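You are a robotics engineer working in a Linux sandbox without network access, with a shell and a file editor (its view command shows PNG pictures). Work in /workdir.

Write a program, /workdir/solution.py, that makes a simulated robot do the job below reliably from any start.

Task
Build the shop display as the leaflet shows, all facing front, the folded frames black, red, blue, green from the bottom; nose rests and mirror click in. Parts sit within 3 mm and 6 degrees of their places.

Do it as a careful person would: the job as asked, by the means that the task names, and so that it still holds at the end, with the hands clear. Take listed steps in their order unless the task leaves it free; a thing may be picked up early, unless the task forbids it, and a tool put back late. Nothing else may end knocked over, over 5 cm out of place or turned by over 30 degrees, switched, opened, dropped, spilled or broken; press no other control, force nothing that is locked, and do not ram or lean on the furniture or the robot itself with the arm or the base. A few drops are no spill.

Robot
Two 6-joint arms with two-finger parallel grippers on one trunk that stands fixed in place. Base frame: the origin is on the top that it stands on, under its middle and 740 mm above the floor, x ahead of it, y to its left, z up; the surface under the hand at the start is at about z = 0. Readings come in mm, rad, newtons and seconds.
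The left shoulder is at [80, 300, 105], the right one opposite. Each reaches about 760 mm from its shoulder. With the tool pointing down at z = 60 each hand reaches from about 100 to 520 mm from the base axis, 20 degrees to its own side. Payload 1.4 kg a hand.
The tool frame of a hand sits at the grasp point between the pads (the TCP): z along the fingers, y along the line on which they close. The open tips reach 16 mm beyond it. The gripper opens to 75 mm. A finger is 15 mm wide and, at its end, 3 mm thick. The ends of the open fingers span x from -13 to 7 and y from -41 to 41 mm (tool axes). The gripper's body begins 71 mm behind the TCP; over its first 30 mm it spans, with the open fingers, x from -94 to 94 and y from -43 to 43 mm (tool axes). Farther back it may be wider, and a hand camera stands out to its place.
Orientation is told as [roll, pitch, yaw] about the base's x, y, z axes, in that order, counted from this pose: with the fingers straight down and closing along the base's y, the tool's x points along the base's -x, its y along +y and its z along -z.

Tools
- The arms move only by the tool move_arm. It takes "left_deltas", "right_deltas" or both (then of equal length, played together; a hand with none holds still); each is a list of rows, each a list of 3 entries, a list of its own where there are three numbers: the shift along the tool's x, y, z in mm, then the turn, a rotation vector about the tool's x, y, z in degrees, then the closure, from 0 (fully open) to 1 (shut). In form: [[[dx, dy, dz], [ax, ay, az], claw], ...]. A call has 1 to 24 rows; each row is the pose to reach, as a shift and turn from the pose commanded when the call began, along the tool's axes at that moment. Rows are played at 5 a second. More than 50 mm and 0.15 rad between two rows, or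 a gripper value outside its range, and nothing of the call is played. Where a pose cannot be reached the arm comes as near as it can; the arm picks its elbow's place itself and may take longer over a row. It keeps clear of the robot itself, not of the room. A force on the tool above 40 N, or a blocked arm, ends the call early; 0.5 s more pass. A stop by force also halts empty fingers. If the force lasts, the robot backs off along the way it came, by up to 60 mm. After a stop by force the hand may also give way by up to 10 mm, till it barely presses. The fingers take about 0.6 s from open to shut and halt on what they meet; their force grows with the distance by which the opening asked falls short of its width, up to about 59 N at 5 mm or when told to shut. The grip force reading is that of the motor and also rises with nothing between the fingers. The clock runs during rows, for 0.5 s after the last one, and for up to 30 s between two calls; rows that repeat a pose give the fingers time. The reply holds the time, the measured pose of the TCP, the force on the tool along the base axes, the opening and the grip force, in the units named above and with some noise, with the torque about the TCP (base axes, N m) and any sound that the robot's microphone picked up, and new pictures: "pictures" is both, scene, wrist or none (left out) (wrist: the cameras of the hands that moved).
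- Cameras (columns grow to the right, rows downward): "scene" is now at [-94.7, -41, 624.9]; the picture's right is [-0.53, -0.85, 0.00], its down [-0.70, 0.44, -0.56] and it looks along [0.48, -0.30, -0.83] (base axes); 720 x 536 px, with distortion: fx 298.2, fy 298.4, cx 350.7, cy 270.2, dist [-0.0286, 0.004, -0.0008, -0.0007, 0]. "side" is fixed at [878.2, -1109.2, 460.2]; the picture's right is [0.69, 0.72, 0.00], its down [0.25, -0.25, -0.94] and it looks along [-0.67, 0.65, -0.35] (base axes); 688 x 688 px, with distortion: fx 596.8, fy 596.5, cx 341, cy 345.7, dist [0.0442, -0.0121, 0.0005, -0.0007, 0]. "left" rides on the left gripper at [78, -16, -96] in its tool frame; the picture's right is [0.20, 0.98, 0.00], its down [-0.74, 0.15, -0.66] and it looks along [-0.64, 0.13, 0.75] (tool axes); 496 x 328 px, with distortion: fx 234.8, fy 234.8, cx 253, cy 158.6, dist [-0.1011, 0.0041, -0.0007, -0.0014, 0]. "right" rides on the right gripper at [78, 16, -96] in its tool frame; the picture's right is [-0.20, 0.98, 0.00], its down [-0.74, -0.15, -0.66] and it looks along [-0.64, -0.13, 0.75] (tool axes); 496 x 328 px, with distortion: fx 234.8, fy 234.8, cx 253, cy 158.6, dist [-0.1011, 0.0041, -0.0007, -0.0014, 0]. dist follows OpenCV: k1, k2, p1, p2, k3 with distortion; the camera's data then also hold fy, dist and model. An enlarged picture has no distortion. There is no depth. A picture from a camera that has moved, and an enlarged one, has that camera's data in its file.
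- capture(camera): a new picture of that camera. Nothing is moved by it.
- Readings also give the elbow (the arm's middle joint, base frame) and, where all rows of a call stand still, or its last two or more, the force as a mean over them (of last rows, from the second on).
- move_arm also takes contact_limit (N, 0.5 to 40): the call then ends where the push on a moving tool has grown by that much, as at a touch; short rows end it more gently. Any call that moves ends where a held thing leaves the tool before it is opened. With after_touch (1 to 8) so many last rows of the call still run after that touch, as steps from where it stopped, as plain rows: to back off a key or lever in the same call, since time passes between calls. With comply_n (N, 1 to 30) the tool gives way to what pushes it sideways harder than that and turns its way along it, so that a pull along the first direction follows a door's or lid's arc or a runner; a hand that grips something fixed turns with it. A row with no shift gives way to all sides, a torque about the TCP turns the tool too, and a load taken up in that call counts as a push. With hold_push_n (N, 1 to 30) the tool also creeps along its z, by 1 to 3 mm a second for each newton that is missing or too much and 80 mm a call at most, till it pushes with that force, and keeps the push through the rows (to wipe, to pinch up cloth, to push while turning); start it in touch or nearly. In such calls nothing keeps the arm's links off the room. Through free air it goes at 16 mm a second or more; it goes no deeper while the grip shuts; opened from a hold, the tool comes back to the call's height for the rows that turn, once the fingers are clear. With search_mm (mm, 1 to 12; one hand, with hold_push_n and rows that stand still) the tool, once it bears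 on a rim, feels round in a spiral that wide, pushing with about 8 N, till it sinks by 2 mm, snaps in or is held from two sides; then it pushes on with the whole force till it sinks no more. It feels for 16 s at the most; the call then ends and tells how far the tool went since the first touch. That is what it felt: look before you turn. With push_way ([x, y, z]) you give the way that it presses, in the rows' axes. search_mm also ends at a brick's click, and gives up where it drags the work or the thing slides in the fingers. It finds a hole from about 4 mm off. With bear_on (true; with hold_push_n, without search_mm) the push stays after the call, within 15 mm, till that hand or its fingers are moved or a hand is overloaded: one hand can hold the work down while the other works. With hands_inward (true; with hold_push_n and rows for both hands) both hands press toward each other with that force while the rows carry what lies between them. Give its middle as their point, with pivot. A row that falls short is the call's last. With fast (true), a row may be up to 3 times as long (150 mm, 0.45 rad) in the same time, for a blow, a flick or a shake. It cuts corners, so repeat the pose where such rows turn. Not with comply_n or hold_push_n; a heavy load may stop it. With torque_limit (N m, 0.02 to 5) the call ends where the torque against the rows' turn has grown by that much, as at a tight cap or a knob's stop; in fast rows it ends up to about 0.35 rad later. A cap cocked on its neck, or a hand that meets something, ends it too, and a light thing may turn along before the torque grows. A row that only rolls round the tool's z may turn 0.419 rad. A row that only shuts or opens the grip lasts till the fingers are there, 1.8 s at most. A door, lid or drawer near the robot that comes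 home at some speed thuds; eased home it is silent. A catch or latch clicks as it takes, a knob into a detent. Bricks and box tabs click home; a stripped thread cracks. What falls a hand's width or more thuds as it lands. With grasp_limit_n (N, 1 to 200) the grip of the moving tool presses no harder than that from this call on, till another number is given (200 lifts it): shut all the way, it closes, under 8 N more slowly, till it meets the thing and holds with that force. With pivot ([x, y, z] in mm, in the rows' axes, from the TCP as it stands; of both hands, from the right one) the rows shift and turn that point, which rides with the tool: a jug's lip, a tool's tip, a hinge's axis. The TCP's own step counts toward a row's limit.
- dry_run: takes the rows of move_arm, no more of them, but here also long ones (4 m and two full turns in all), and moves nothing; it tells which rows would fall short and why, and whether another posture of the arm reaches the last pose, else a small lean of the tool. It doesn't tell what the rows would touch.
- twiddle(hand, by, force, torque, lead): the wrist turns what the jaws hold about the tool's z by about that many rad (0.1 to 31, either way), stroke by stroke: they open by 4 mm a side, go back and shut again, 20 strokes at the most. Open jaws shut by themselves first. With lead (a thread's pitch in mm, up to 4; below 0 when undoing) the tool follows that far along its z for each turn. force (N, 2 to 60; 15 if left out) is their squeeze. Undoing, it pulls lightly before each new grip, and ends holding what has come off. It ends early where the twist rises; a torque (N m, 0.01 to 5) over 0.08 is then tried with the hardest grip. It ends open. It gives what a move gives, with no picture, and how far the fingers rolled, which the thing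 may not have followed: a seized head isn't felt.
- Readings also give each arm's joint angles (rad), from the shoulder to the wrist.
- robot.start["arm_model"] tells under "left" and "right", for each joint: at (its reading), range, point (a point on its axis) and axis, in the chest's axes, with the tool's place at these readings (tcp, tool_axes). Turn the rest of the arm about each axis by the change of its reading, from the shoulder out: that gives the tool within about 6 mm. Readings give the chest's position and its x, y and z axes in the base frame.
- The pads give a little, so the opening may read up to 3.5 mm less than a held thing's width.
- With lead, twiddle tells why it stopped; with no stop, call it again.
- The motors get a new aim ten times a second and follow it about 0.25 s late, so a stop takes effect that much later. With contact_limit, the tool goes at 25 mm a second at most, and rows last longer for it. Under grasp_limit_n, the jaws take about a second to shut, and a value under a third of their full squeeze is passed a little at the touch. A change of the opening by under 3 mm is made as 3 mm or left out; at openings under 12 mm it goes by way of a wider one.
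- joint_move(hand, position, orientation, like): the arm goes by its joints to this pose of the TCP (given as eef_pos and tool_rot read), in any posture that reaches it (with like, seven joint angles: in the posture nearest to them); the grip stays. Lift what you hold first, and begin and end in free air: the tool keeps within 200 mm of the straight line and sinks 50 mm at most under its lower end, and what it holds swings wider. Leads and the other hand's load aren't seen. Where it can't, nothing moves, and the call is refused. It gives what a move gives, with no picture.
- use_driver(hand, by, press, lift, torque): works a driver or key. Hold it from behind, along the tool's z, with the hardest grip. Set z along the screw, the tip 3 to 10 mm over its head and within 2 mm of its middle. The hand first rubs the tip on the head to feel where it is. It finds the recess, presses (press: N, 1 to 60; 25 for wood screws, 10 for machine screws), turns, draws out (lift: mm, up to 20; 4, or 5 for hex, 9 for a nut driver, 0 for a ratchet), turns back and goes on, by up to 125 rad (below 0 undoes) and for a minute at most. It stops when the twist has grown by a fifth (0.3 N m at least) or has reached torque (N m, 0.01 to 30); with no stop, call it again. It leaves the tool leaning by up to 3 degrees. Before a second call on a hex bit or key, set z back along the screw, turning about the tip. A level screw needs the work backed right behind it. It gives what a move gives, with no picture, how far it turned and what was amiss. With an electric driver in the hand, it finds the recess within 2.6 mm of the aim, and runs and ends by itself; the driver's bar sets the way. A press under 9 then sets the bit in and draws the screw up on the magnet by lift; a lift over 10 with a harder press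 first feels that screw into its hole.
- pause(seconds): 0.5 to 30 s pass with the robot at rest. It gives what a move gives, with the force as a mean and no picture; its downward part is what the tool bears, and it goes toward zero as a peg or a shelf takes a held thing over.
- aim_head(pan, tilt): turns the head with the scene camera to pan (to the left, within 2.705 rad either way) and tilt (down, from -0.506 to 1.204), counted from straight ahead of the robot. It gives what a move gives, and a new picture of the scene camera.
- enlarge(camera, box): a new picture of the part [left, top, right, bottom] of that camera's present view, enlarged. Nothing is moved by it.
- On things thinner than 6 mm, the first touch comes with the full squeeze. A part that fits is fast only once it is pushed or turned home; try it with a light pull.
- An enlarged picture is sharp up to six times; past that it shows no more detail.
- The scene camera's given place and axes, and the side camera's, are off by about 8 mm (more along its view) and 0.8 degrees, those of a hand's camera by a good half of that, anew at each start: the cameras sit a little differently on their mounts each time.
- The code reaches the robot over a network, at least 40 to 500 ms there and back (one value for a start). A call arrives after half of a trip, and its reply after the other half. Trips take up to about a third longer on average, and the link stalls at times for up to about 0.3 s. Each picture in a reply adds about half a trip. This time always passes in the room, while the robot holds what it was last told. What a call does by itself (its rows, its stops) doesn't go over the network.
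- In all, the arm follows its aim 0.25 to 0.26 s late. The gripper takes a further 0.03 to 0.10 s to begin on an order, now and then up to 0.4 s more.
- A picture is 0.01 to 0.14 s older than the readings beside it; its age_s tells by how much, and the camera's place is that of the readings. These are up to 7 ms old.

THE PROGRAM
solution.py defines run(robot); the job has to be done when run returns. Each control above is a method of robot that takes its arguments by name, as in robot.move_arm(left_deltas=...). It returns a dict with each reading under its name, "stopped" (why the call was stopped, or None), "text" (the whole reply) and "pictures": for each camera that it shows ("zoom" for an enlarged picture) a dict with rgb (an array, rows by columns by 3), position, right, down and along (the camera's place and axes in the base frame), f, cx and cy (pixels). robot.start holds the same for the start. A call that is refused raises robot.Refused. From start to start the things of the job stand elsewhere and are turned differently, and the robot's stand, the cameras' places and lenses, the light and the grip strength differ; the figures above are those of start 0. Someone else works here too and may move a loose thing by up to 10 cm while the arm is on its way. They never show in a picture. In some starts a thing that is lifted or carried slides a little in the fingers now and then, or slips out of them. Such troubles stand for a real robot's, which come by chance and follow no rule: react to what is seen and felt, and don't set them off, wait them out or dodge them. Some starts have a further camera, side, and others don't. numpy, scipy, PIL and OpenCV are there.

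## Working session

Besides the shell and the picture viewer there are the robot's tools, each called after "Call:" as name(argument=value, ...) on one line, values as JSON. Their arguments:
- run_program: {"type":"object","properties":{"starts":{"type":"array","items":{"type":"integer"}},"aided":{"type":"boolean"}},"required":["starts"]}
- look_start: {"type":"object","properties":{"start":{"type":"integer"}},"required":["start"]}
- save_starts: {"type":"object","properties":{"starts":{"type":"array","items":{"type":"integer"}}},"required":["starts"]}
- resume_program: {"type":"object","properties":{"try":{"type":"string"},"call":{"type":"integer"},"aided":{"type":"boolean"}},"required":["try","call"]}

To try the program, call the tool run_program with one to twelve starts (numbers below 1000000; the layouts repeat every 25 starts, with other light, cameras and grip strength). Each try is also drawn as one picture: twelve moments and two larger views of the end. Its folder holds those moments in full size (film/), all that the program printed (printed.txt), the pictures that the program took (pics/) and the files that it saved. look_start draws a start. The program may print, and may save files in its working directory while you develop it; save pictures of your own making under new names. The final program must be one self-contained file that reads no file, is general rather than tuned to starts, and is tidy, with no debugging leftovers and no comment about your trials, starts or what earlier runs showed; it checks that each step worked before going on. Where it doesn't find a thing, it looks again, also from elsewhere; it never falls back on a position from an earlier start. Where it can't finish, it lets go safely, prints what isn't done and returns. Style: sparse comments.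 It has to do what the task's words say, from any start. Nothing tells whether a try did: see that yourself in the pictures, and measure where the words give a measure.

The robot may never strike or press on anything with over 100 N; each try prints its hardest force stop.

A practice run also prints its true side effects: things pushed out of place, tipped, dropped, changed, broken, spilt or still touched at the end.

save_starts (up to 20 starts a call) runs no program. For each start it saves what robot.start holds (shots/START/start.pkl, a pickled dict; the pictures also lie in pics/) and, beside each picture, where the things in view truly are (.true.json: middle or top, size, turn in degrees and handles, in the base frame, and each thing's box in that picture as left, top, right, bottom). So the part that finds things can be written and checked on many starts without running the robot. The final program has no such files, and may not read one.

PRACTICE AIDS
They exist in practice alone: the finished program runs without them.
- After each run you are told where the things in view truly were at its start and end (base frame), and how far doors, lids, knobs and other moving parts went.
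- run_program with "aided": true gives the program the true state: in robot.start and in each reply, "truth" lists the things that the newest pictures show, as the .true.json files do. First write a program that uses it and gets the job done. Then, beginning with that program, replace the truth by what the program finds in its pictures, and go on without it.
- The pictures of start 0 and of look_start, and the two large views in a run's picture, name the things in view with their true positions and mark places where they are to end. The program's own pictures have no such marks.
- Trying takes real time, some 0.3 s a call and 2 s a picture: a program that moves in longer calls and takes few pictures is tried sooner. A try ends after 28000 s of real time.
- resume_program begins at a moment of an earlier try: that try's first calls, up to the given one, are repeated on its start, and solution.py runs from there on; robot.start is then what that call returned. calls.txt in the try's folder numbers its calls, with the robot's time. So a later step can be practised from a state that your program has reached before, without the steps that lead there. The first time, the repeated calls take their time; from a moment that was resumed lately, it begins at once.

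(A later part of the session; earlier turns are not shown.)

```bash
cd /workdir && cat src/c_parts.py src/d_arm.py
```

```text
# ---------------------------------------------------------------- the parts (mm; x to the front, z up)

MIDDLE = -15.0
PANEL_Y = 83.0
RUN, RISE = 58.0, 30.0
SLAB = 5.5
FRAME_COLOURS = ('black', 'red', 'blue', 'green')


def around(c, size):
    return c - size / 2, c + size / 2


def peg(x, length, width, z0, z1, paint, chamfer=1.5):
    """Upright peg from z0 to its chamfered end at z1."""
    span, neck = around(x, length) + around(0, width), z1 - math.copysign(chamfer, z1 - z0)
    return [block(*span, z0, neck, paint), block(*span, neck, z1, paint, 0, chamfer)]


def plinth_shape():
    holes = [around(x, 30.8) + around(MIDDLE + y, 8.8) for x in (-85, 75) for y in (-PANEL_Y, PANEL_Y)]
    holes += [around(132, 4.8) + around(MIDDLE, 90.8), around(-90, 8.6) + around(100, 8.6)]
    floor = block(-145, 145, -120, 120, -20, -12, Paint((40, 28, 22), WALNUT.side))
    return Shape(pierced(-145, 145, -120, 120, -12, 0, holes, WALNUT) + [floor], [block(-145, 145, -120, 120, -20, 0, WALNUT)])


def shelf_shape():
    holes = [around(2, 16.8) + around(y, 8.8) for y in (-PANEL_Y, PANEL_Y)] + [around(12, 6.6) + around(0, 8.6)]
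    lips = [block(-22, -19, -96, 96, SLAB, 10.4, WHITE), block(19.2, 22, -96, 96, SLAB, 10.4, BRASS)]
    return Shape(pierced(-22, 22, -96, 96, 0, SLAB, holes, WHITE) + lips, [block(-22, 22, -96, 96, 0, SLAB, WHITE)] + lips)


def panel_shape():
    solids = [block(-127, -105, -4, 4, 0, 139, BEECH)]
    for k in range(4):
        top = 16 + k * RISE
        solids += [block(69 - k * RUN, 127 - k * RUN, -4, 4, 0, top, BEECH)] + peg(107.1 - k * RUN, 16, 8, top, top + 10.2, BEECH, 1.4)
    for s in (-1, 1):
        outline = [(-116 + s * x, z) for x, z in ((11, 139), (2.4, 139), (2.4, 160), (3.5, 161), (11, 161))]
        solids.append(prism(outline, 1, -4, 4, BEECH))
    return Shape(solids + peg(-73.5, 30, 8, 0, -12, BEECH) + peg(86.5, 30, 8, 0, -12, BEECH))


def rest_shape():
    half = [(10.5, 0), (9.5, 9), (5.6, 14.9), (2, 18)]
    return Shape([prism(half + [(-y, z) for y, z in half[::-1]], 0, -5.5, 5.5, BRASS)] + peg(0, 6, 8, 0, -5, BRASS, 1))


MIRROR_DISC = pose([-9.35, 0, 159.2], ry(-14))


def mirror_shape():
    c, n = MIRROR_DISC[:3, 3], MIRROR_DISC[:3, 0]
    stand = [rod([0, 0, 0], [0, 0, 5.8], 8.65, BRASS, 16), rod([0, 0, 0], [0, 0, 128], 3.8, BRASS, 12)]
    disc = [rod(c - 3.65 * n, c + 3.65 * n, (21, 34.8), BRASS, 24, (0, 0, 1)), rod(c, c + 3.8 * n, (19, 32.8), UNKNOWN, 12, (0, 0, 1))]
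    return Shape(stand + disc + peg(0, 8, 8, 0, -10, BRASS))


def board_shape(width, height, face):
    y = width / 2
    return Shape([block(-2, 2, -y, y, 0, height, WHITE), block(1, 2.05, 2 - y, y - 2, 2, height - 2, Paint(face, face))])


def holder_shape(length, width, height):
    return Shape([block(*around(0, length), *around(0, width), 0, height, WHITE)])


def frame_shape(half_width, half_height, squareness, bridge, top, side):
    """Folded spectacles; the origin lies under the bridge."""
    paint = Paint(top, side, creases=False)
    t = (np.arange(16) + 0.5) * math.pi / 8
    y, z = (np.sign(v) * np.abs(v) ** (2 / squareness) for v in (np.cos(t), np.sin(t)))
    y, z = 34.6 + half_width * y, 1.95 + half_height * (1 + z)
    inner, outer = 35.6 - half_width, 32.6 + half_width
    solids = tube([(0, -inner, bridge - 2), (1, -3, bridge), (1, 3, bridge), (0, inner, bridge - 2)], (1.95, 2.3), paint)
    for s, fold in ((1, 8), (-1, 0)):
        hinge, along = np.array([-9.65, s * 66.1, 31.7]), rz(fold) @ [0, -s, 0] * [-1, 1, 1]
        solids += tube(np.c_[-y ** 2 / 910, s * y, z], (1.95, 2.3), paint, closed=True)
        solids += tube([(-4, s * outer, 31.7), (-5, s * 66.5, 31.7), hinge], (2, 2.2), paint, (0, 0, 1))
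        solids += tube([hinge + d * along - [0, 0, drop] for d, drop in ((0, 0), (82, 0), (98, 7.2), (121, 29.6))], (2.6, 1.7), paint)
    outline = [(3.3, -12), (3.3, 12), (-2, 69), (-12, 69), (-28.5, -55), (-12, -69), (-2, -69)]
    return Shape(solids, [prism(outline, 2, 0, 2 * half_height + 4, paint)])


SHAPES = {
    'plinth': plinth_shape(), 'shelf': shelf_shape(), 'panel': panel_shape(), 'rest': rest_shape(), 'mirror': mirror_shape(),
    'header': board_shape(200, 70, (25, 35, 60)), 'plate': board_shape(90, 36, (75, 25, 22)),
    'rack': holder_shape(239, 88.6, 15.3), 'strip': holder_shape(316, 44, 13.3),
    'header holder': holder_shape(28, 220, 13.3), 'plate holder': holder_shape(28, 120, 13.3),
    'black': frame_shape(25.7, 19.1, 3.9, 30.4, (55, 48, 45), (25, 22, 20)),
    'red': frame_shape(26.1, 17.5, 2.75, 28, (185, 35, 28), (100, 20, 15)),
    'blue': frame_shape(24.7, 21, 2.1, 33, (50, 62, 150), (20, 25, 85)),
    'green': frame_shape(25.7, 19.1, 3.9, 30.4, (45, 112, 55), (18, 55, 28)),
}

KITS = {
    'plinth': [('plinth', 0, 0, 20)],
    'rack': [('rack', 0, 0, 0), ('panel', -2, 28, 16), ('panel', -2, -28, 16)],
    'strip': [('strip', 0, 0, 0), ('mirror', -140, 0, 13.3)] + [('rest', x, 0, 13.3) for x in (-75, -10, 55, 120)],
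    'header': [('header holder', 0, 0, 0), ('header', 0, 0, 3)],
    'plate': [('plate holder', 0, 0, 0), ('plate', 0, 0, 3)],
}


# ---------------------------------------------------------------- the robot's own body

def finger_shape(s):
    """In the tool's axes, with the pad at y = 0."""
    cuts = ((16, -5.2, 6, 0.15, 3), (0.5, -17.6, 7, 0, 4.95), (-14.6, -30.8, 8.3, 0.85, 6.7), (-50, -63, 9.2, 2.75, 20.8))
    rings = [[(back, s * a, z), (front, s * a, z), (front, s * b, z), (back, s * b, z)] for z, back, front, a, b in cuts]
    root = block(-100, 9.3, *sorted((s * 2, s * 25)), -66, -50, UNKNOWN)
    heel = prism([(-50, -32), (-100, -47), (-100, -50), (-50, -50)], 1, *sorted((s * 2, s * 12)), UNKNOWN)
    return Shape([Solid(a, b, FINGER) for a, b in zip(rings, rings[1:])] + [root, heel])


def hand_shape(s):
    return Shape([block(-98, 11, -43, 43, -82, -64, UNKNOWN), block(-98, -70, -15, 15, -106, -82, UNKNOWN),
                  rod([-44, 0, -82], [-44, 0, -190], 30, UNKNOWN, 8), rod([-20, 0, -122], [80, s * 16, -118], 5, UNKNOWN, 4),
                  rod([80, s * 16.4, -100], [96, s * 19.6, -119], 13, UNKNOWN, 4, (0, 1, 0))])


def link_shapes(base):
    """Shapes that ride on the first four joints, as they lie with the arm at REFERENCE."""
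    def limb(*rods):
        return Shape([rod(base + p, base + q, r, UNKNOWN, 8) for p, q, r in rods])
    return [limb(([0, 0, 0], [0, 0, 70], 40), ([20, -45, 105], [20, 45, 105], 42)),
            limb(([20, 0, 105], [20, 0, 369], 33), ([20, -42, 369], [20, 42, 369], 40)),
            limb(([20, 0, 369], [50, 0, 440], 40), ([30, 0, 429], [265, 0, 429], 33)),
            limb(([265, -42, 429], [265, 42, 429], 40), ([339, 0, 460], [339, 0, 535], 38), ([265, 0, 440], [339, 0, 490], 30))]


# ---------------------------------------------------------------- the arms

FRICTION = np.array([8, 20, 17, 14, 11, 11]) * 1e-3
STIFFNESS = np.array([80, 80, 80, 10, 10, 10.0])
SHAKE = FRICTION * [1, 1, -1, 1, 1, 1]
LEVERS = np.array([380, 380, 330, 200, 180, 100.0])
OPEN = 75.0
ROOM = 22.0


class Trouble(Exception):
    """A step did not work out."""


class Hand(Node):
    """The true tool frame, from the joint readings and what has been learnt of their errors.

    The errors are, six each: the arm's footing, the joints' zeros, their give under gravity,
    the gripper's mount, and a remainder that holds for the present posture only.
    """

    COV = np.diag(np.concatenate([np.diag(spread(3, 1)), np.full(6, 0.03) ** 2, np.array([0.1, 1, 1.5, 8, 15, 0.1]) ** 2 * 1e-6,
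                                  np.diag(spread(0.5, 0.2)), np.diag(spread(0.5, 0.15))]))

    def __init__(self, name, shape, chain):
        super().__init__(name, shape)
        self.chain, self.q = chain, chain.at
        self.errors = np.zeros(30)
        self.errors[12:18] = np.array([0, 0.5, 1, 10, 15, 0]) * 1e-3

    def weight(self, q):
        """Torque of gravity on each joint, in N m."""
        T, p, axes = self.chain.frames(q)
        mass = np.array([0, 1.2, 1, 0.4, 0.4, 0.7])[:, None]
        centres = np.array([p[0], (p[1] + p[2]) / 2, (p[2] + p[3]) / 2, p[4], p[5], apply(T, [-44, 0, -90])])
        moment = np.cumsum((mass * centres)[::-1], 0)[::-1] - np.cumsum(mass[::-1], 0)[::-1] * p
        return (np.cross(moment, [0, 0, -9.81e-3]) * axes).sum(1)

    def bent(self, q):
        return q + self.errors[6:12] + self.errors[12:18] * self.weight(q)

    def footing(self):
        foot = self.chain.point[0]
        return pose(foot + self.errors[:3], rot(self.errors[3:6])) @ pose(-foot)

    def links(self, q):
        """True motion of the links, and the true tool frame, at these readings."""
        links = self.footing() @ self.chain.links(self.bent(q))
        return links, moved(links[5] @ self.chain.tool, self.errors[18:24] + self.errors[24:])

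    def joints(self, goal, seed=None):
        """Readings at which the tool truly lies at the goal, and the miss."""
        q, miss = self.chain.solve(goal) if seed is None else (seed, 0)
        for _ in range(3):
            q, miss = self.chain.ik(goal @ inv(self.links(q)[1]) @ self.chain.fk(q), q)
        return q, miss

    def sensitivity(self):
        J = self.chain.jacobian(self.bent(self.q))[1]
        foot = np.eye(6)
        foot[:3, 3:] = np.cross(np.eye(3), self.T[:3, 3] - self.chain.point[0]).T
        local = np.kron(np.eye(2), self.T[:3, :3].T)
        return np.hstack([local @ foot, local @ J, local @ J * self.weight(self.q), np.eye(6), np.eye(6)])

    def correct(self, step):
        self.errors = self.errors + step
        self.T = self.links(self.q)[1]


class Link(Node):
    def __init__(self, shape, hand, index):
        super().__init__('link', shape)
        self.hand, self.index, self.key = hand, index, None
        self.home = inv(hand.chain.links(REFERENCE)[index])

    def world(self):
        key = self.hand.q.tobytes() + self.hand.errors.tobytes()
        if key != self.key:
            self.key, self.T = key, self.hand.links(self.hand.q)[0][self.index] @ self.home
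        return self.T


class Arm:
    """Plans and plays the motion of one arm. Postures are given as the joint readings to be reached."""

    def __init__(self, rig, side):
        start = rig.robot.start
        self.rig, self.side, self.belief = rig, side, rig.belief
        self.chain = Chain(start['arm_model'][side], np.array(start['chest position']))
        self.hand = Hand(side + ' hand', hand_shape(1 if side == 'right' else -1), self.chain)
        self.fingers = [Node('finger', finger_shape(s), parent=self.hand) for s in (1, -1)]
        self.links = [Link(shape, self.hand, k) for k, shape in enumerate(link_shapes(self.chain.point[0] * [1, 1, 0]))]
        self.camera = Node(side, T=inv(self.pose_read(start)) @ camera_pose(start['pictures'][side]), parent=self.hand)
        self.belief.reset(self.hand, Hand.COV)
        self.belief.reset(self.camera, spread(4.5, 0.5))
        self.aim, self.sag = None, np.zeros(6)
        self.side_taken, self.trim, self.trimmed = np.ones(6), np.zeros(6), np.zeros(6)
        self.width, self.load = OPEN, None
        self.read(start)

    @property
    def q(self):
        return self.hand.q

    def pose_read(self, reply):
        turn = Rotation.from_euler('xyz', reply[self.side + '_tool_rot']).as_matrix()
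        return pose(reply[self.side + '_eef_pos'], turn @ DOWN)

    def read(self, reply):
        q = np.array(reply[self.side + '_joint angles'])[MOVING]
        T, J = self.chain.jacobian(q)
        weight = np.repeat([1 / 0.12, 1 / 8e-4], 3)
        J = J * weight[:, None]
        q = q + np.linalg.solve(J.T @ J + np.eye(6) / 6e-4 ** 2, J.T @ (gap(T, self.pose_read(reply)) * weight))
        keep = np.r_[np.ones(24), np.full(6, math.exp(-np.abs(q - self.q).max() / 0.4))]
        self.belief.fade(self.hand, keep, Hand.COV)
        self.hand.q = q
        self.hand.correct((keep - 1) * self.hand.errors)
        self.opening, self.force = reply[self.side + '_opening'], np.array(reply[self.side + '_wrist_force'])
        for finger, s in zip(self.fingers, (1, -1)):
            finger.T = pose([0, s * self.opening / 2, 0])

    def bodies(self):
        return self.links + [self.hand] + self.fingers

    def outline(self, q, width, load=None):
        """Shapes and poses of the moving links, the hand and its load (shape, pose in the hand) in a posture."""
        links, T = self.hand.links(q)
        parts = [(link.shape, links[link.index] @ link.home) for link in self.links[1:]] + [(self.hand.shape, T)]
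        parts += [(finger.shape, T @ pose([0, s * width / 2, 0])) for finger, s in zip(self.fingers, (1, -1))]
        return parts + ([(load[0], T @ load[1])] if load else [])

    # ------------------------------------------------------------ playing rows

    def sync(self):
        """Makes the commanded posture known, at the start and after a stop."""
        aim = np.clip(self.q + self.sag, self.chain.low + 0.005, self.chain.high - 0.005)
        T = self.chain.fk(aim)
        self.rig.call('joint_move', hand=self.side, position=T[:3, 3].tolist(), like=np.insert(aim, 2, 0).tolist(),
                      orientation=Rotation.from_matrix(T[:3, :3] @ DOWN).as_euler('xyz').tolist())
        self.aim = aim

    def play(self, aims, **options):
        """Commands the postures, one a row."""
        if self.aim is None:
            self.sync()
        rows, last = [], self.aim
        for aim in np.clip(aims, self.chain.low + 0.002, self.chain.high - 0.002):
            step = gap(self.chain.fk(last), self.chain.fk(aim))
            n = int(max(np.linalg.norm(step[:3]) / 46, np.linalg.norm(step[3:]) / 0.14, np.abs(aim - last).max() / 0.2)) + 1
            rows += list(np.linspace(last, aim, n + 1)[1:])
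            last = aim
        for part in np.array_split(rows, -(-len(rows) // 24)):
            steps = [step_of(self.chain.fk(self.aim), self.chain.fk(aim)) for aim in part]
            deltas = [[d[:3].tolist(), np.degrees(d[3:]).tolist(), 1 - self.width / OPEN] for d in steps]
            reply = self.rig.call('move_arm', **{self.side + '_deltas': deltas}, **options)
            self.aim = None if reply['stopped'] else part[-1]
            if reply['stopped']:
                raise Trouble(f"the {self.side} arm was stopped: {reply['stopped']}")

    def follow(self, path):
        """Runs through the postures, each joint commanded ahead by its friction, and ends at ease."""
        path = np.array(path)
        lead = np.tanh(np.diff(path, axis=0, prepend=[self.q]) / 4e-4) * FRICTION
        self.play(np.vstack([path + lead, path[-1] + lead[-1], path[-1]]) + self.sag)

    def approach(self, goal, way, tolerance, tries=5):
        """Comes at the goal along the way, again and again from a little before it, till friction is made up for."""
        q = self.hand.joints(goal, self.q)[0]
        run = np.linalg.solve(self.chain.jacobian(q)[1], np.r_[unit(way), 0, 0, 0] * 5)
        sign = np.where(np.abs(run) > 1e-3, np.sign(run), self.side_taken)
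        run = sign * np.maximum(np.abs(run), 4e-3)
        if (sign != self.side_taken).any() or np.abs(q - self.trimmed).max() > 0.15:
            self.trim = np.zeros(6)
        self.side_taken, self.trimmed = sign, q
        for _ in range(tries):
            before = np.array(self.straight(self.hand.links(q - run)[1], 5))
            before += np.tanh(np.diff(before, axis=0, prepend=[self.q]) / 4e-4) * FRICTION
            after = q - run * np.array([[0.7], [0.4], [0.15], [0], [0]]) + sign * FRICTION + self.trim
            self.play(np.vstack([before, before[-1], after]) + self.sag)
            miss = gap(self.hand.T, goal)
            self.trim = self.trim + 0.8 * np.clip(q - self.q, -8e-3, 8e-3)
            across = miss[:3] - unit(way) * (unit(way) @ miss[:3]) * 0.6
            if np.linalg.norm(across) + 40 * np.linalg.norm(miss[3:]) < tolerance:
                break

    def slide(self, goal, step=1.5):
        """Goes on to the goal with the friction that the last approach found."""
        path = np.array(self.straight(goal, step))
        moving = np.tanh((path[-1] - self.q) / 1.5e-3)
        lead = moving * FRICTION + self.trim * np.maximum(moving * self.side_taken, 0)
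        self.play(np.vstack([path, path[-1]]) + lead + self.sag)

    def bearing(self, force, point):
        """How far the joints must be commanded beyond their place to push with a force at a point."""
        T, J = self.chain.jacobian(self.q)
        return J.T @ np.r_[force, np.cross(point - self.hand.T[:3, 3], force)] / 1000 / STIFFNESS

    def settle(self, q, size=2.0, n=6):
        """Rocks the joints into the middle of their friction, and learns how far they sag."""
        aims = [q + SHAKE * a * (-1) ** k for k, a in enumerate(np.linspace(size, 0.9, n)) for _ in range(2)]
        self.play(np.array(aims + [q]) + self.sag)
        self.sag = self.sag + 0.6 * (q - self.q)

    def straight(self, goal, step):
        """Postures along the straight line to a pose."""
        d, q, path = gap(self.hand.T, goal), self.q, []
        n = int(max(np.linalg.norm(d[:3]), 200 * np.linalg.norm(d[3:])) / step) + 1
        for k in range(1, n + 1):
            q, miss = self.hand.joints(nudge(self.hand.T, d * k / n), q)
            if miss > 4:
                raise Trouble(f'the {self.side} arm cannot follow a line')
            path.append(q)
        return path

    def grip(self, width, force=None):
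        self.width = min(max(width, 0), OPEN)
        self.play([self.q + self.sag] * (7 if force else 3), **({'grasp_limit_n': force} if force else {}))

    # ------------------------------------------------------------ planning

    def room(self, q, obstacles):
        load = self.load and (self.load.shape, self.load.T)
        outline = self.outline(q, max(self.opening, self.width), load)
        return min(distance(outline[:2], obstacles, ROOM) + 8, distance(outline[2:], obstacles, ROOM + 8))

    def route(self, goal, obstacles):
        """Corners of a short way to the goal that keeps clear of the obstacles: a roadmap, checked lazily."""
        def span(a, b):
            return np.linalg.norm((a - b) * LEVERS, axis=-1)

        def free(q):
            return self.room(q, obstacles) >= min([ROOM] + [room - 0.7 + 0.1 * span(q, end) for end, room in ends])

        def clear(a, b):
            n = 2 ** int(np.log2(span(a, b) / 10 + 2))
            return all(free(a + (b - a) * k / n) for k in sorted(range(1, n), key=lambda k: -(k & -k)))

        ends = [(q, self.room(q, obstacles)) for q in (self.q, goal)]
        nodes, known, rng = [self.q, goal], {}, np.random.default_rng(0)
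        lifts = [(t, np.array([ahead, 0, up, 0, 0, 0])) for t in (0, 0.5, 1) for ahead in (0, 60) for up in (25, 55, 100, 160, 230)]
        strays = [(np.clip(rng.uniform(-0.6, 1.6), 0, 1), rng.uniform(0.2, 1.3) ** 2 * rng.normal([20, 0, 110, 0, 0, 0], [60, 50, 50, 0.1, 0.2, 0.15]))
                  for _ in range(150)]
        for batch in ([], lifts, strays[:50], strays[50:]):
            for t, shift in batch:
                q = self.q + (goal - self.q) * t
                q = np.clip(self.chain.ik(nudge(self.chain.fk(q), shift), q)[0], self.chain.low + 0.04, self.chain.high - 0.04)
                if free(q):
                    nodes.append(q)
            cost = span(np.array(nodes)[:, None], np.array(nodes)) + 25
            for (i, j), ok in known.items():
                cost[i, j] = cost[j, i] = cost[i, j] * ok
            for _ in range(8 * len(nodes)):
                back = dijkstra(cost, indices=1, return_predecessors=True)[1]
                if back[0] < 0:
                    break
                way = [0]
                while way[-1] != 1:
                    way.append(back[way[-1]])
                for edge in map(lambda i, j: (min(i, j), max(i, j)), way, way[1:]):
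                    if edge not in known:
                        known[edge] = clear(nodes[edge[0]], nodes[edge[1]])
                    if not known[edge]:
                        cost[edge] = cost[edge[::-1]] = 0
                        break
                else:
                    return [nodes[k] for k in way]
        raise Trouble(f'no clear way for the {self.side} arm')

    def travel(self, goal):
        """Goes to a posture, slowly where there is little room and at the corners."""
        obstacles = self.rig.obstacles(self)
        corners, path = self.route(goal, obstacles), []
        for a, b in zip(corners, corners[1:]):
            length, done = np.linalg.norm((b - a) * LEVERS), 0
            while done < length:
                room = self.room(a + (b - a) * done / length, obstacles)
                done += min(6 + 1.2 * max(room, 0), 14 + 0.8 * done, 6 + 0.55 * (length - done))
                path.append(a + (b - a) * min(done / length, 1))
        if path:
            self.follow(path)
```

```bash
cd /workdir && cat src/e_rig.py
```

```text
# ---------------------------------------------------------------- seeing the bench

BENCH_AREA = np.array([[70, -830], [490, 230]])
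POLE = Shape([rod([0, 0, 0], [0, 0, 60], 48, UNKNOWN, 8), rod([0, 0, 60], [-130, 0, 520], 25, UNKNOWN, 8)])
BEHIND = Shape([prism([(90, 0), (-70, 270), (-250, 0)], 1, -1000, -430, UNKNOWN)])


def pixel_grid(low, high, step):
    return np.stack(np.meshgrid(np.arange(low[0], high[0], step), np.arange(low[1], high[1], step)), -1)


def balanced(view):
    """The picture, scaled so that the bench has its usual colour."""
    rgb = view.smooth[::3, ::3].reshape(-1, 3)
    green = rgb[(rgb[:, 1] > 1.3 * rgb[:, 0]) & (rgb[:, 1] > rgb[:, 2])]
    return view.smooth * (BENCH.top / np.median(green, axis=0) if len(green) else 1)


def frame_colour(view, frame, bodies):
    """Name of the colour that the view shows on the frame."""
    uv = view.project(apply(frame.world(), frame.shape.corners))[0]
    low, high = np.clip([uv.min(0), uv.max(0) + 1], 0, view.size).astype(int)
    grid = pixel_grid(low, high, max(int((high - low).max()) // 160, 1))
    own = trace(bodies, view.camera.world()[:3, 3], view.rays(grid.reshape(-1, 2)))[1] == bodies.index(frame)
    core = cv2.erode(own.reshape(grid.shape[:2]).astype(np.uint8), np.ones((3, 3))) > 0
    if core.sum() < 20:
        return None
    r, g, b = np.log(balanced(view)[grid[core][:, 1], grid[core][:, 0]] + 4).T
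    red, blue = np.median(r - g), np.median(b - g)
    return 'red' if red > 0.25 else 'blue' if blue > 0.15 else 'black' if red + blue > -1.05 else 'green'


class Finder:
    """Proposes places on the bench for groups of bodies, by how their colours match some views."""

    CELL = 90
    SHIFTS = pixel_grid((-45, -45), (45, 45), 4.5).reshape(-1, 2)

    def __init__(self, views, known):
        self.views, self.maps, self.tones, self.bare = views, {}, {}, {}
        for view in views:
            self.tones[view] = tone(balanced(view)).astype(np.float32)
            grid = pixel_grid((0, 0), view.size, 4)
            bare = trace(known, view.camera.world()[:3, 3], view.rays(grid.reshape(-1, 2)))[1].reshape(grid.shape[:2]) < 0
            self.bare[view] = np.pad(cv2.resize(bare.astype(np.float32), tuple((view.size - 2).tolist())), 1)

    def likeness(self, view, colour):
        key = view, *np.round(tone(colour) * 5)
        if key not in self.maps:
            d = self.tones[view] - tone(colour).astype(np.float32)
            level = d.mean(-1)
            self.maps[key] = np.exp(-((d - level[..., None]) ** 2).sum(-1) / 0.04 - level ** 2 / 0.3) * self.bare[view]
        return self.maps[key]

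    def strokes(self, view):
        """Where the view shows thin dark things."""
        if view not in self.maps:
            green = self.tones[view][..., 1]
            size = int(8 * view.f[0] / view.camera.world()[2, 3]) | 1
            depth = cv2.morphologyEx(green, cv2.MORPH_BLACKHAT, cv2.getStructuringElement(cv2.MORPH_ELLIPSE, (size, size)))
            self.maps[view] = cv2.GaussianBlur(np.clip(depth / 0.2 - 0.3, 0, 1.6), (0, 0), size / 10) * self.bare[view]
        return self.maps[view]

    def scores(self, view, points, colours, thin):
        """For every shift of the points, how much more they fall on their colours than on the bench."""
        uv = view.project(points + np.eye(3, k=-1)[:, None])[0].astype(np.float32)
        uv = uv[0] + np.tensordot(self.SHIFTS.astype(np.float32), uv[1:] - uv[0], 1)
        if thin:
            return view.read(uv, self.strokes(view)).mean(1)
        total, keys = -view.read(uv, self.likeness(view, BENCH.top)).sum(1), np.round(tone(colours) * 5) @ [1, 100, 10000]
        for key, i in zip(*np.unique(keys, return_index=True)):
            total += view.read(uv[:, keys == key], self.likeness(view, colours[i])).sum(1)
        return total / len(points)

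    def best(self, bodies, centre, yaw):
        """Best score and pose of the bodies' common root within one cell, at one turn."""
        root = bodies[0].line()[-1]
        root.T = pose(centre, rz(yaw))
        corners = np.vstack([apply(body.world(), body.shape.corners) for body in bodies])
        view = max(self.views, key=lambda v: v.inside(corners, 25).mean() + v.inside(corners).mean())
        uv, z = view.project(corners)
        if z.min() < 30 or not view.inside(corners).any():
            return 0, root.T, view
        pitch, eye = np.ptp(uv, axis=0).prod() ** 0.5 / 36, view.camera.world()[:3, 3]
        grid = pixel_grid(uv.min(0) - 3 * pitch, uv.max(0) + 3 * pitch, pitch)
        rays = view.rays(grid.reshape(-1, 2))
        depth, which, colour = trace(bodies, eye, rays)[:3]
        own = (which >= 0).reshape(grid.shape[:2]).astype(np.uint8)
        on, off = (k[np.linspace(0, len(k) - 1, 80).astype(int)] for k in map(np.flatnonzero, (own, cv2.dilate(own, np.ones((5, 5))) > own)))
        points, thin = eye + rays * depth[:, None], bodies[0].name in FRAME_COLOURS
        scores = self.scores(view, points[on], colour[on], thin)
        scores -= self.scores(view, points[off], np.tile(np.median(colour[on], 0), (80, 1)), thin)
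        return scores.max(), pose(centre + np.r_[self.SHIFTS[scores.argmax()], 0], rz(yaw)), view

    def guesses(self, bodies, turn):
        """Distinct (score, pose, view), best first, with the root turned by up to so many degrees either way."""
        size = max(body.shape.radius for body in bodies)
        cells = pixel_grid(*(BENCH_AREA + self.CELL / 2), self.CELL).reshape(-1, 2) @ np.eye(2, 3)
        rough, fine = (np.outer(np.arange(0, turn, step), [1, -1]).ravel()[1:] for step in (22, min(400 / size, 6)))
        cells = sorted(cells, key=lambda c: -max(self.best(bodies, c, yaw)[0] for yaw in rough))[:8]
        guesses = []
        for guess in sorted((self.best(bodies, c, yaw) for c in cells for yaw in fine), key=lambda g: -g[0]):
            if all(np.linalg.norm(gap(guess[1], g[1]) * [1, 1, 1, 0, 0, 40]) > 22 for g in guesses):
                guesses.append(guess)
        return guesses


class Rig:
    """The robot, and what it believes about the things on the bench."""

    def __init__(self, robot):
        self.robot, self.belief, self.things, self.text = robot, Belief(), [], ''
        self.right, self.left = self.arms = Arm(self, 'right'), Arm(self, 'left')
        pictures = robot.start['pictures']
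        self.head = Node('scene', T=camera_pose(pictures['scene']))
        self.belief.reset(self.head, spread([8, 8, 14], 0.9))
        self.wide = {camera: View(pictures[camera.name], camera) for camera in (self.head, self.right.camera, self.left.camera)}
        for arm in self.arms:
            self.learn([self.wide[arm.camera]], arm.fingers)

    def call(self, name, **arguments):
        reply = getattr(self.robot, name)(**arguments)
        self.text += reply['text']
        if 'right_eef_pos' in reply:
            for arm in self.arms:
                arm.read(reply)
        return reply

    def bodies(self):
        return self.things + self.right.bodies() + self.left.bodies()

    def obstacles(self, arm, but=()):
        bodies = [b for b in self.bodies() if b not in but and b not in arm.links and arm.hand not in b.line()]
        return [body.placed() for body in bodies] + [(POLE, np.eye(4)), (BEHIND, np.eye(4))]

    def picture(self, camera, points=None, most=6.0):
        """A view from the camera, enlarged as far as the points allow."""
        wide = self.wide[camera]
        if points is not None:
            uv, z = wide.project(np.array(points))
            uv = np.clip(uv[z > 15], 0, wide.size)
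            if len(uv):
                half = wide.size / 2 * np.clip((np.ptp(uv, axis=0) / wide.size).max() + 0.04, 1 / most, 1)
                centre = np.clip((uv.min(0) + uv.max(0)) / 2, half, wide.size - half)
                box = np.r_[centre - half, centre + half].astype(int).tolist()
                return View(self.call('enlarge', camera=camera.name, box=box)['pictures']['zoom'], camera)
        return View(self.call('capture', camera=camera.name)['pictures'][camera.name], camera)

    def survey(self):
        """Overlapping views of the whole bench from the head."""
        (x0, y0), (x1, y1) = BENCH_AREA
        bands = np.linspace(y0, y1 - 520, 3)
        return [self.picture(self.head, [(x, y + dy, 0) for x in (x0, x1) for dy in (0, 520)]) for y in bands]

    def match(self, views, shown, wide=False):
        """Fit of the shown bodies to the views; it moves them till it is accepted or undone."""
        bodies = self.bodies()
        fit = self.belief.fit(views, bodies + [body for body in shown if body not in bodies], shown)
        if wide:
            fit.search()
        fit.refine(8)
        fit.refine(4)
        return fit

    def look(self, arm, focus, points=None):
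        """Learns from the hand's and the head's view of the focus and its surroundings; returns the fit."""
        points = np.vstack([apply(body.world(), body.shape.hull.corners) for body in focus]) if points is None else points
        middle, size = points.mean(0), np.ptp(points, axis=0).max()
        views = [self.picture(self.head, np.vstack([points, middle + 55 * np.vstack([np.eye(3), -np.eye(3)])]))]
        if arm:
            views.append(self.picture(arm.camera))
            if size < 150:
                views.append(self.picture(arm.camera, points, 2.5))
        return self.learn(views, [b for b in self.things if b in focus or np.linalg.norm(b.world()[:3, 3] - middle) < 330])

    def learn(self, views, shown):
        """Accepts the fit of those bodies that the views bear out."""
        fit = first = self.match(views, shown, wide=True)
        doubtful = [body for body in shown if fit.laid(body) > 10 and fit.firmness(body) < 0.35]
        if doubtful:
            fit.undo()
            fit = self.match(views, [body for body in shown if body not in doubtful], wide=True)
            fit.support.update({body: first.support[body] for body in doubtful})
        if fit.share() > 0.5:
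            self.belief.accept(fit)
        else:
            fit.undo()
            fit.support = {}
        return fit

    def find(self, bodies, views, turn):
        """Searches the views for bodies that ride on one root; tells whether it has put them where they are."""
        root, kind = bodies[0].line()[-1], bodies[0].name
        known = [body for body in self.bodies() if body not in bodies]
        others = [thing.placed() for thing in self.things if thing not in bodies]
        trials = []
        for score, T, view in Finder(views, known).guesses(bodies, turn)[:6 if kind in FRAME_COLOURS else 3]:
            root.T = T
            self.belief.reset(root, spread([5, 5, 0.2], [0.15, 0.15, 4]))
            fit = self.match([view], bodies, wide=True)
            if score > 0.15 and fit.share() > 0.6:
                if kind in FRAME_COLOURS:
                    fits = frame_colour(view, bodies[0], fit.bodies) == kind
                else:
                    fits = distance([(body.shape, pose([0, 0, 3]) @ body.world()) for body in bodies], others, 1) > 0
                trials += [(fit.share() + score / 2, T, view)] * bool(fits)
            fit.undo()
        if trials:
            _, root.T, view = max(trials, key=lambda trial: trial[0])
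            self.belief.accept(self.match([view], bodies, wide=True))
        return bool(trials)
```

```bash
cd /workdir && cat src/f_job.py
```

```text
# ---------------------------------------------------------------- how each part is held and fitted

UP = np.array([0, 0, 1.0])


def raised(T, height):
    return pose(UP * height) @ T


def backed(T, distance):
    return T @ pose([0, 0, -distance])


def grips(pads, yaws, tilts, pitches=(0,)):
    """Tool poses in a part's frame, the plainest first."""
    found = [(3 * k + 6 * i + abs(tilt - tilts[0]) / 3 + abs(pitch), pose(pad, ry(-pitch) @ rz(yaw) @ ry(tilt) @ DOWN) @ pose([0, 0, -8]))
             for k, pad in enumerate(pads) for i, yaw in enumerate(yaws) for tilt in tilts for pitch in pitches]
    return [G for _, G in sorted(found, key=lambda grip: grip[0])]


class Way:
    """How a kind of part is handled.

    thick and gape: its width between the pads, and the opening around it; back: how far the fingers reach over it;
    pull: the lift that frees it from its holder; entry: how far above its seat it first can touch;
    squeeze and push: the force of the grip, and the force that clicks it in.
    """

    def __init__(self, grips, thick, gape, back, pull, entry, squeeze=200, push=0):
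        self.grips, self.thick, self.gape, self.back = grips, thick, gape, back
        self.pull, self.entry, self.squeeze, self.push = pull, entry, squeeze, push


WAYS = {
    'panel': Way(grips([(-5, 0, 60), (22, 0, 32)], [0], [0, 8, -8]), 8, 26, 42, 26, 12),
    'shelf': Way(grips([(0, y, 10.5) for y in (0, 20, -20)], [90, -90], [0, -10, -20, 10], [0, 5, 10]), 44, 55, 16, 16, 10.2),
    'rest': Way(grips([(0, 0, 15)], [90, -90], [0, -10, -20], [0, 4, 8, 12]), 11, 22, 18, 14, 5, push=30),
    'plate': Way(grips([(0, 0, 29)], [-90, 90], [0, -10, 10, -20]), 4, 16, 22, 20, 12),
    'header': Way(grips([(0, y, 60) for y in (-60, -75, -40)], [90], [0, -10, -20]), 4, 20, 26, 20, 22),
    'mirror': Way(grips([(0, 0, z) for z in (100, 85, 110)], [-90], [-60, -50, -70]), 7.6, 30, 25, 18, 10, push=25),
    'frame': Way(grips([(-6, -48, 35), (-6, -60, 35)], [-90], [-15, -25, -35, -5], [0, 4, 8]), 11.5, 22, 20, 15, 14, squeeze=10),
}
HEADER_FROM_THE_SIDE = grips([(0, y, 58) for y in (75, 88, 65)], [-90], [-65, -55, -75])


def way_of(part):
    return WAYS['frame' if part.name in FRAME_COLOURS else part.name]


def seat_on_shelf(level):
    return pose([105.6 - RUN * level, MIDDLE, 16 + SLAB + RISE * level])


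def in_grip(part, shift, turn):
    """Covariance of a held part that may have shifted and turned, in the tool's axes, about the pads."""
    R, p = part.T[:3, :3], part.T[:3, 3] - [0, 0, 8]
    A = np.kron(np.eye(2), R.T)
    A[:3, 3:] = R.T @ np.cross(np.eye(3), p).T
    return A @ spread(shift, turn) @ A.T


def misfit(part, goal):
    """How far the part's lower corners lie from where they would be at the goal: the most sideways, and their heights."""
    corners = part.shape.hull.corners
    corners = corners[corners[:, 2] < 1]
    d = apply(part.world(), corners) - apply(goal, corners)
    return np.linalg.norm(d[:, :2], axis=1).max(), d[:, 2]


# ---------------------------------------------------------------- the job

class Job:
    def __init__(self, robot):
        self.rig = Rig(robot)
        self.belief, self.things = self.rig.belief, self.rig.things
        self.seats, self.plinth = {}, None

    def say(self, *words):
        pass

    def loose(self, name):
        return [thing for thing in self.things if thing.name == name and thing not in self.seats]

    # ------------------------------------------------------------ finding things

    def vantages(self):
        """Views of the bench: as the arms stand, then with the right arm out of the way on either side."""
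        rig, arm = self.rig, self.rig.right
        yield rig.survey()
        for y, yaw in ((-40, 35), (-480, -25)):
            arm.travel(arm.hand.joints(pose([520, y, 170], rz(yaw) @ ry(-25) @ DOWN))[0])
            yield rig.survey()

    def explore(self, kinds):
        """Finds kits and loose things anywhere on the bench."""
        kinds = list(kinds)
        for turn in (35, 180):
            for views in self.vantages():
                for kind in list(kinds):
                    root = Node(kind, SHAPES[kind] if kind not in KITS else None)
                    bodies = [Node(name, SHAPES[name], pose(place), root) for name, *place in KITS.get(kind, [])] or [root]
                    if self.rig.find(bodies, views, turn):
                        kinds.remove(kind)
                        self.things += bodies
                        for body in bodies[1:]:
                            self.belief.reset(body, spread([0.4, 0.4, 0.3], 0.4))
                if not kinds:
                    return
        raise Trouble('could not find: ' + ', '.join(kinds))

    def glance(self, arm, target, yaw=0, tilt=0):
        """Looks down on something well known, which tells the arm's errors."""
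        arm.travel(arm.hand.joints(pose(np.r_[target[:2], 150], rz(yaw) @ ry(tilt) @ DOWN))[0])
        arm.settle(arm.q)
        return self.rig.learn([self.rig.picture(arm.camera)], self.things)

    def confirm(self, arm, part, context=()):
        """Checks that the part is where it is thought to be, or near there."""
        for wide in (False, True):
            if part.parent in (self.rig.right.hand, self.rig.left.hand):
                self.belief.loosen(part, in_grip(part, [6, 0.5, 6], [1.5, 8, 1.5]) if wide else in_grip(part, [0.4, 0.1, 0.4], [0.2, 0.5, 0.2]))
            elif wide:
                self.belief.loosen(part, spread([8, 8, 0.5], [1, 1, 6]))
            fit = self.rig.look(arm, [part, *context])
            if fit.firmness(part) > 0.45:
                return True
        return False

    # ------------------------------------------------------------ handling

    def choose(self, arm, part, options, stations):
        """The first grip with room to spare at every (part's pose, lift), or else the one with the most."""
        way, obstacles = way_of(part), self.rig.obstacles(arm, [part])
        best, best_merit = None, 0.5
        for G in options:
            merit, q = 7, None
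            for T, lift in stations:
                for tool, width, at in ((raised(T, lift) @ G, way.thick, raised(T, lift)), (T @ G, way.gape, T), (backed(T @ G, way.back), way.gape, T)):
                    if merit > best_merit:
                        q, miss = arm.hand.joints(tool, None if width == way.thick else q)
                        outline = arm.outline(q, width)
                        merit = min(merit, 7 - 10 * miss, 60 * arm.chain.margin(q) + 0.5, distance(outline[:4], obstacles + [(part.shape, at)], 8),
                                    4 * distance(outline[4:], obstacles, 8) + 2)
            if merit > best_merit:
                best, best_merit = G, merit + 0.4
            if merit > 6.5:
                break
        if best is None:
            raise Trouble(f'no grip reaches the {part.name}')
        return best

    def grasp(self, arm, part, G):
        """Closes the hand on the part; returns False if it was not there."""
        rig, way = self.rig, way_of(part)
        arm.width = way.gape
        arm.travel(arm.hand.joints(backed(part.world() @ G, way.back + 22))[0])
        arm.settle(arm.q)
        if not self.confirm(arm, part):
            return False
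        inward = (part.world() @ G)[:3, 2]
        arm.approach(backed(part.world() @ G, way.back), inward, 1.2, 3)
        if not self.confirm(arm, part):
            return False
        arm.slide(backed(part.world() @ G, 5), 3)
        arm.approach(part.world() @ G, inward, 1.2, 3)
        self.say('grasp', part.name, step_of(part.world() @ G, arm.hand.T))
        arm.grip(0, way.squeeze)
        self.say('closed', arm.opening)
        if not way.thick - 4.5 < arm.opening < way.thick + 4 or arm.opening < 0.4:
            arm.grip(way.gape)
            arm.follow(arm.straight(backed(arm.hand.T, way.back), 4))
            return False
        off = step_of(part.world() @ G, arm.hand.T) * [1, 0, 1, 0, 1, 0]
        part.parent, part.T, arm.load = arm.hand, inv(moved(G, off)), part
        self.belief.reset(part, in_grip(part, [0.8, 0.4, 0.8], [1, 1.2, 1]))
        return True

    def release(self, arm, parent):
        """Lets go of the load, which then belongs to the parent, and draws the fingers back."""
        part, way = arm.load, way_of(arm.load)
        arm.grip(way.thick)
        arm.grip(way.gape)
        arm.load = None
        if part.parent is arm.hand:
            part.attach(parent)
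        arm.follow(arm.straight(backed(arm.hand.T, way.back), 3))

    def pick(self, arm, part, G):
        if not self.grasp(arm, part, G):
            raise Trouble(f'the {part.name} was not where it had been seen')
        arm.follow(arm.straight(raised(arm.hand.T, way_of(part).pull), 2.5))
        if not self.confirm(arm, part):
            raise Trouble(f'the {part.name} did not come along')

    def insert(self, arm, part, seat):
        """Lines the held part up over its seat and lowers it in."""
        way = way_of(part)

        def goal(height):
            return raised(self.plinth.world() @ seat, height)

        def tool(height):
            return goal(height) @ inv(part.T)

        def look():
            points = np.vstack([apply(goal(h), part.shape.hull.corners) for h in (-5, way.entry + 8)])
            self.belief.loosen(self.plinth.parent, spread([0.2, 0.2, 0], [0, 0, 0.08]))
            if not self.confirm(arm, part):
                raise Trouble(f'lost sight of the {part.name}')

        arm.travel(arm.hand.joints(tool(way.entry + 12))[0])
        arm.settle(arm.q, 1.7)
        look()
        for attempt in range(4):
            for _ in range(3):
                arm.approach(tool(way.entry + 2.5), -UP, 0.7)
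                look()
                self.say('hover', *misfit(part, goal(way.entry + 2.5))[:1], step_of(goal(way.entry + 2.5), part.world()), self.belief.doubt(part, self.plinth))
                if misfit(part, goal(0))[0] < 0.9:
                    break
            for height in (way.entry - 4, -1):
                arm.slide(tool(height))
                self.say('lowered', height, step_of(goal(0), part.world()), arm.force)
                if misfit(part, goal(max(height, 0)))[1].mean() > 2.5:
                    break
            else:
                return
            arm.follow(arm.straight(tool(way.entry + 6), 3))
            look()
        raise Trouble(f'the {part.name} does not go in')

    def press(self, arm, part, force):
        """Pushes the held part down, harder and harder, till it clicks."""
        self.rig.text, q, last = '', arm.q, 0
        for level in np.arange(8, force + 1, 5):
            lean = arm.bearing(-UP, part.world()[:3, 3])
            arm.play([q + arm.sag + lean * f for f in (*np.linspace(last, level, 3)[1:], level, level)])
            last = level
            self.say('press', level, step_of(self.plinth.world() @ self.seats[part], part.world()), arm.force, 'click' in self.rig.text)
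            if 'click' in self.rig.text:
                break
        arm.play([q + arm.sag + lean * f for f in np.linspace(last, 0, 5)[1:]])
        return 'click' in self.rig.text

    def place(self, arm, part, seat):
        way = way_of(part)
        self.insert(arm, part, seat)
        self.seats[part] = seat
        if way.push:
            self.press(arm, part, way.push)
        self.release(arm, self.plinth)
        part.T = seat.copy()
        self.belief.reset(part, spread(1.2, 1.2))
        fit = self.rig.look(arm, [part])
        self.say('seated', part.name, step_of(seat, part.T), fit.firmness(part))
        self.belief.reset(part, spread(0.3, 0.3))

    def fit(self, arm, part, seat):
        way = way_of(part)
        G = self.choose(arm, part, way.grips, [(self.plinth.world() @ seat, way.entry + 12), (part.world(), way.pull)])
        self.pick(arm, part, G)
        self.place(arm, part, seat)

    # ------------------------------------------------------------ the leaflet's steps

    def begin(self):
        self.explore(['strip', 'plinth', 'rack'] + ['shelf'] * 4 + ['header', 'plate'])
        self.plinth = self.loose('plinth')[0]
        self.glance(self.rig.right, np.mean([shelf.world()[:3, 3] for shelf in self.loose('shelf')], 0))
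        self.glance(self.rig.right, apply(self.plinth.world(), [-40, 0, 0]), 40)

    def panel(self, side):
        seat = pose([-11.5, MIDDLE + side * PANEL_Y, 0])
        part = min(self.loose('panel'), key=lambda p: np.linalg.norm(gap(p.world(), self.plinth.world())[:3]))
        self.fit(self.rig.right, part, seat)

    def frames(self):
        self.explore(FRAME_COLOURS)

    def shelf(self, level):
        part = max(self.loose('shelf'), key=lambda p: p.world()[0, 3])
        self.fit(self.rig.right, part, pose([93.6 - RUN * level, MIDDLE, 16 + RISE * level]))

    def rest(self, level):
        part = max(self.loose('rest'), key=lambda p: p.world()[0, 3])
        self.fit(self.rig.right, part, seat_on_shelf(level))

    def plate(self):
        self.fit(self.rig.right, self.loose('plate')[0], pose([132, MIDDLE, -12]))

    def steps(self):
        return ([('begin',), ('panel', 1), ('panel', -1), ('frames',)] + [('shelf', k) for k in range(4)]
                + [('rest', k) for k in range(4)] + [('plate',)])
```

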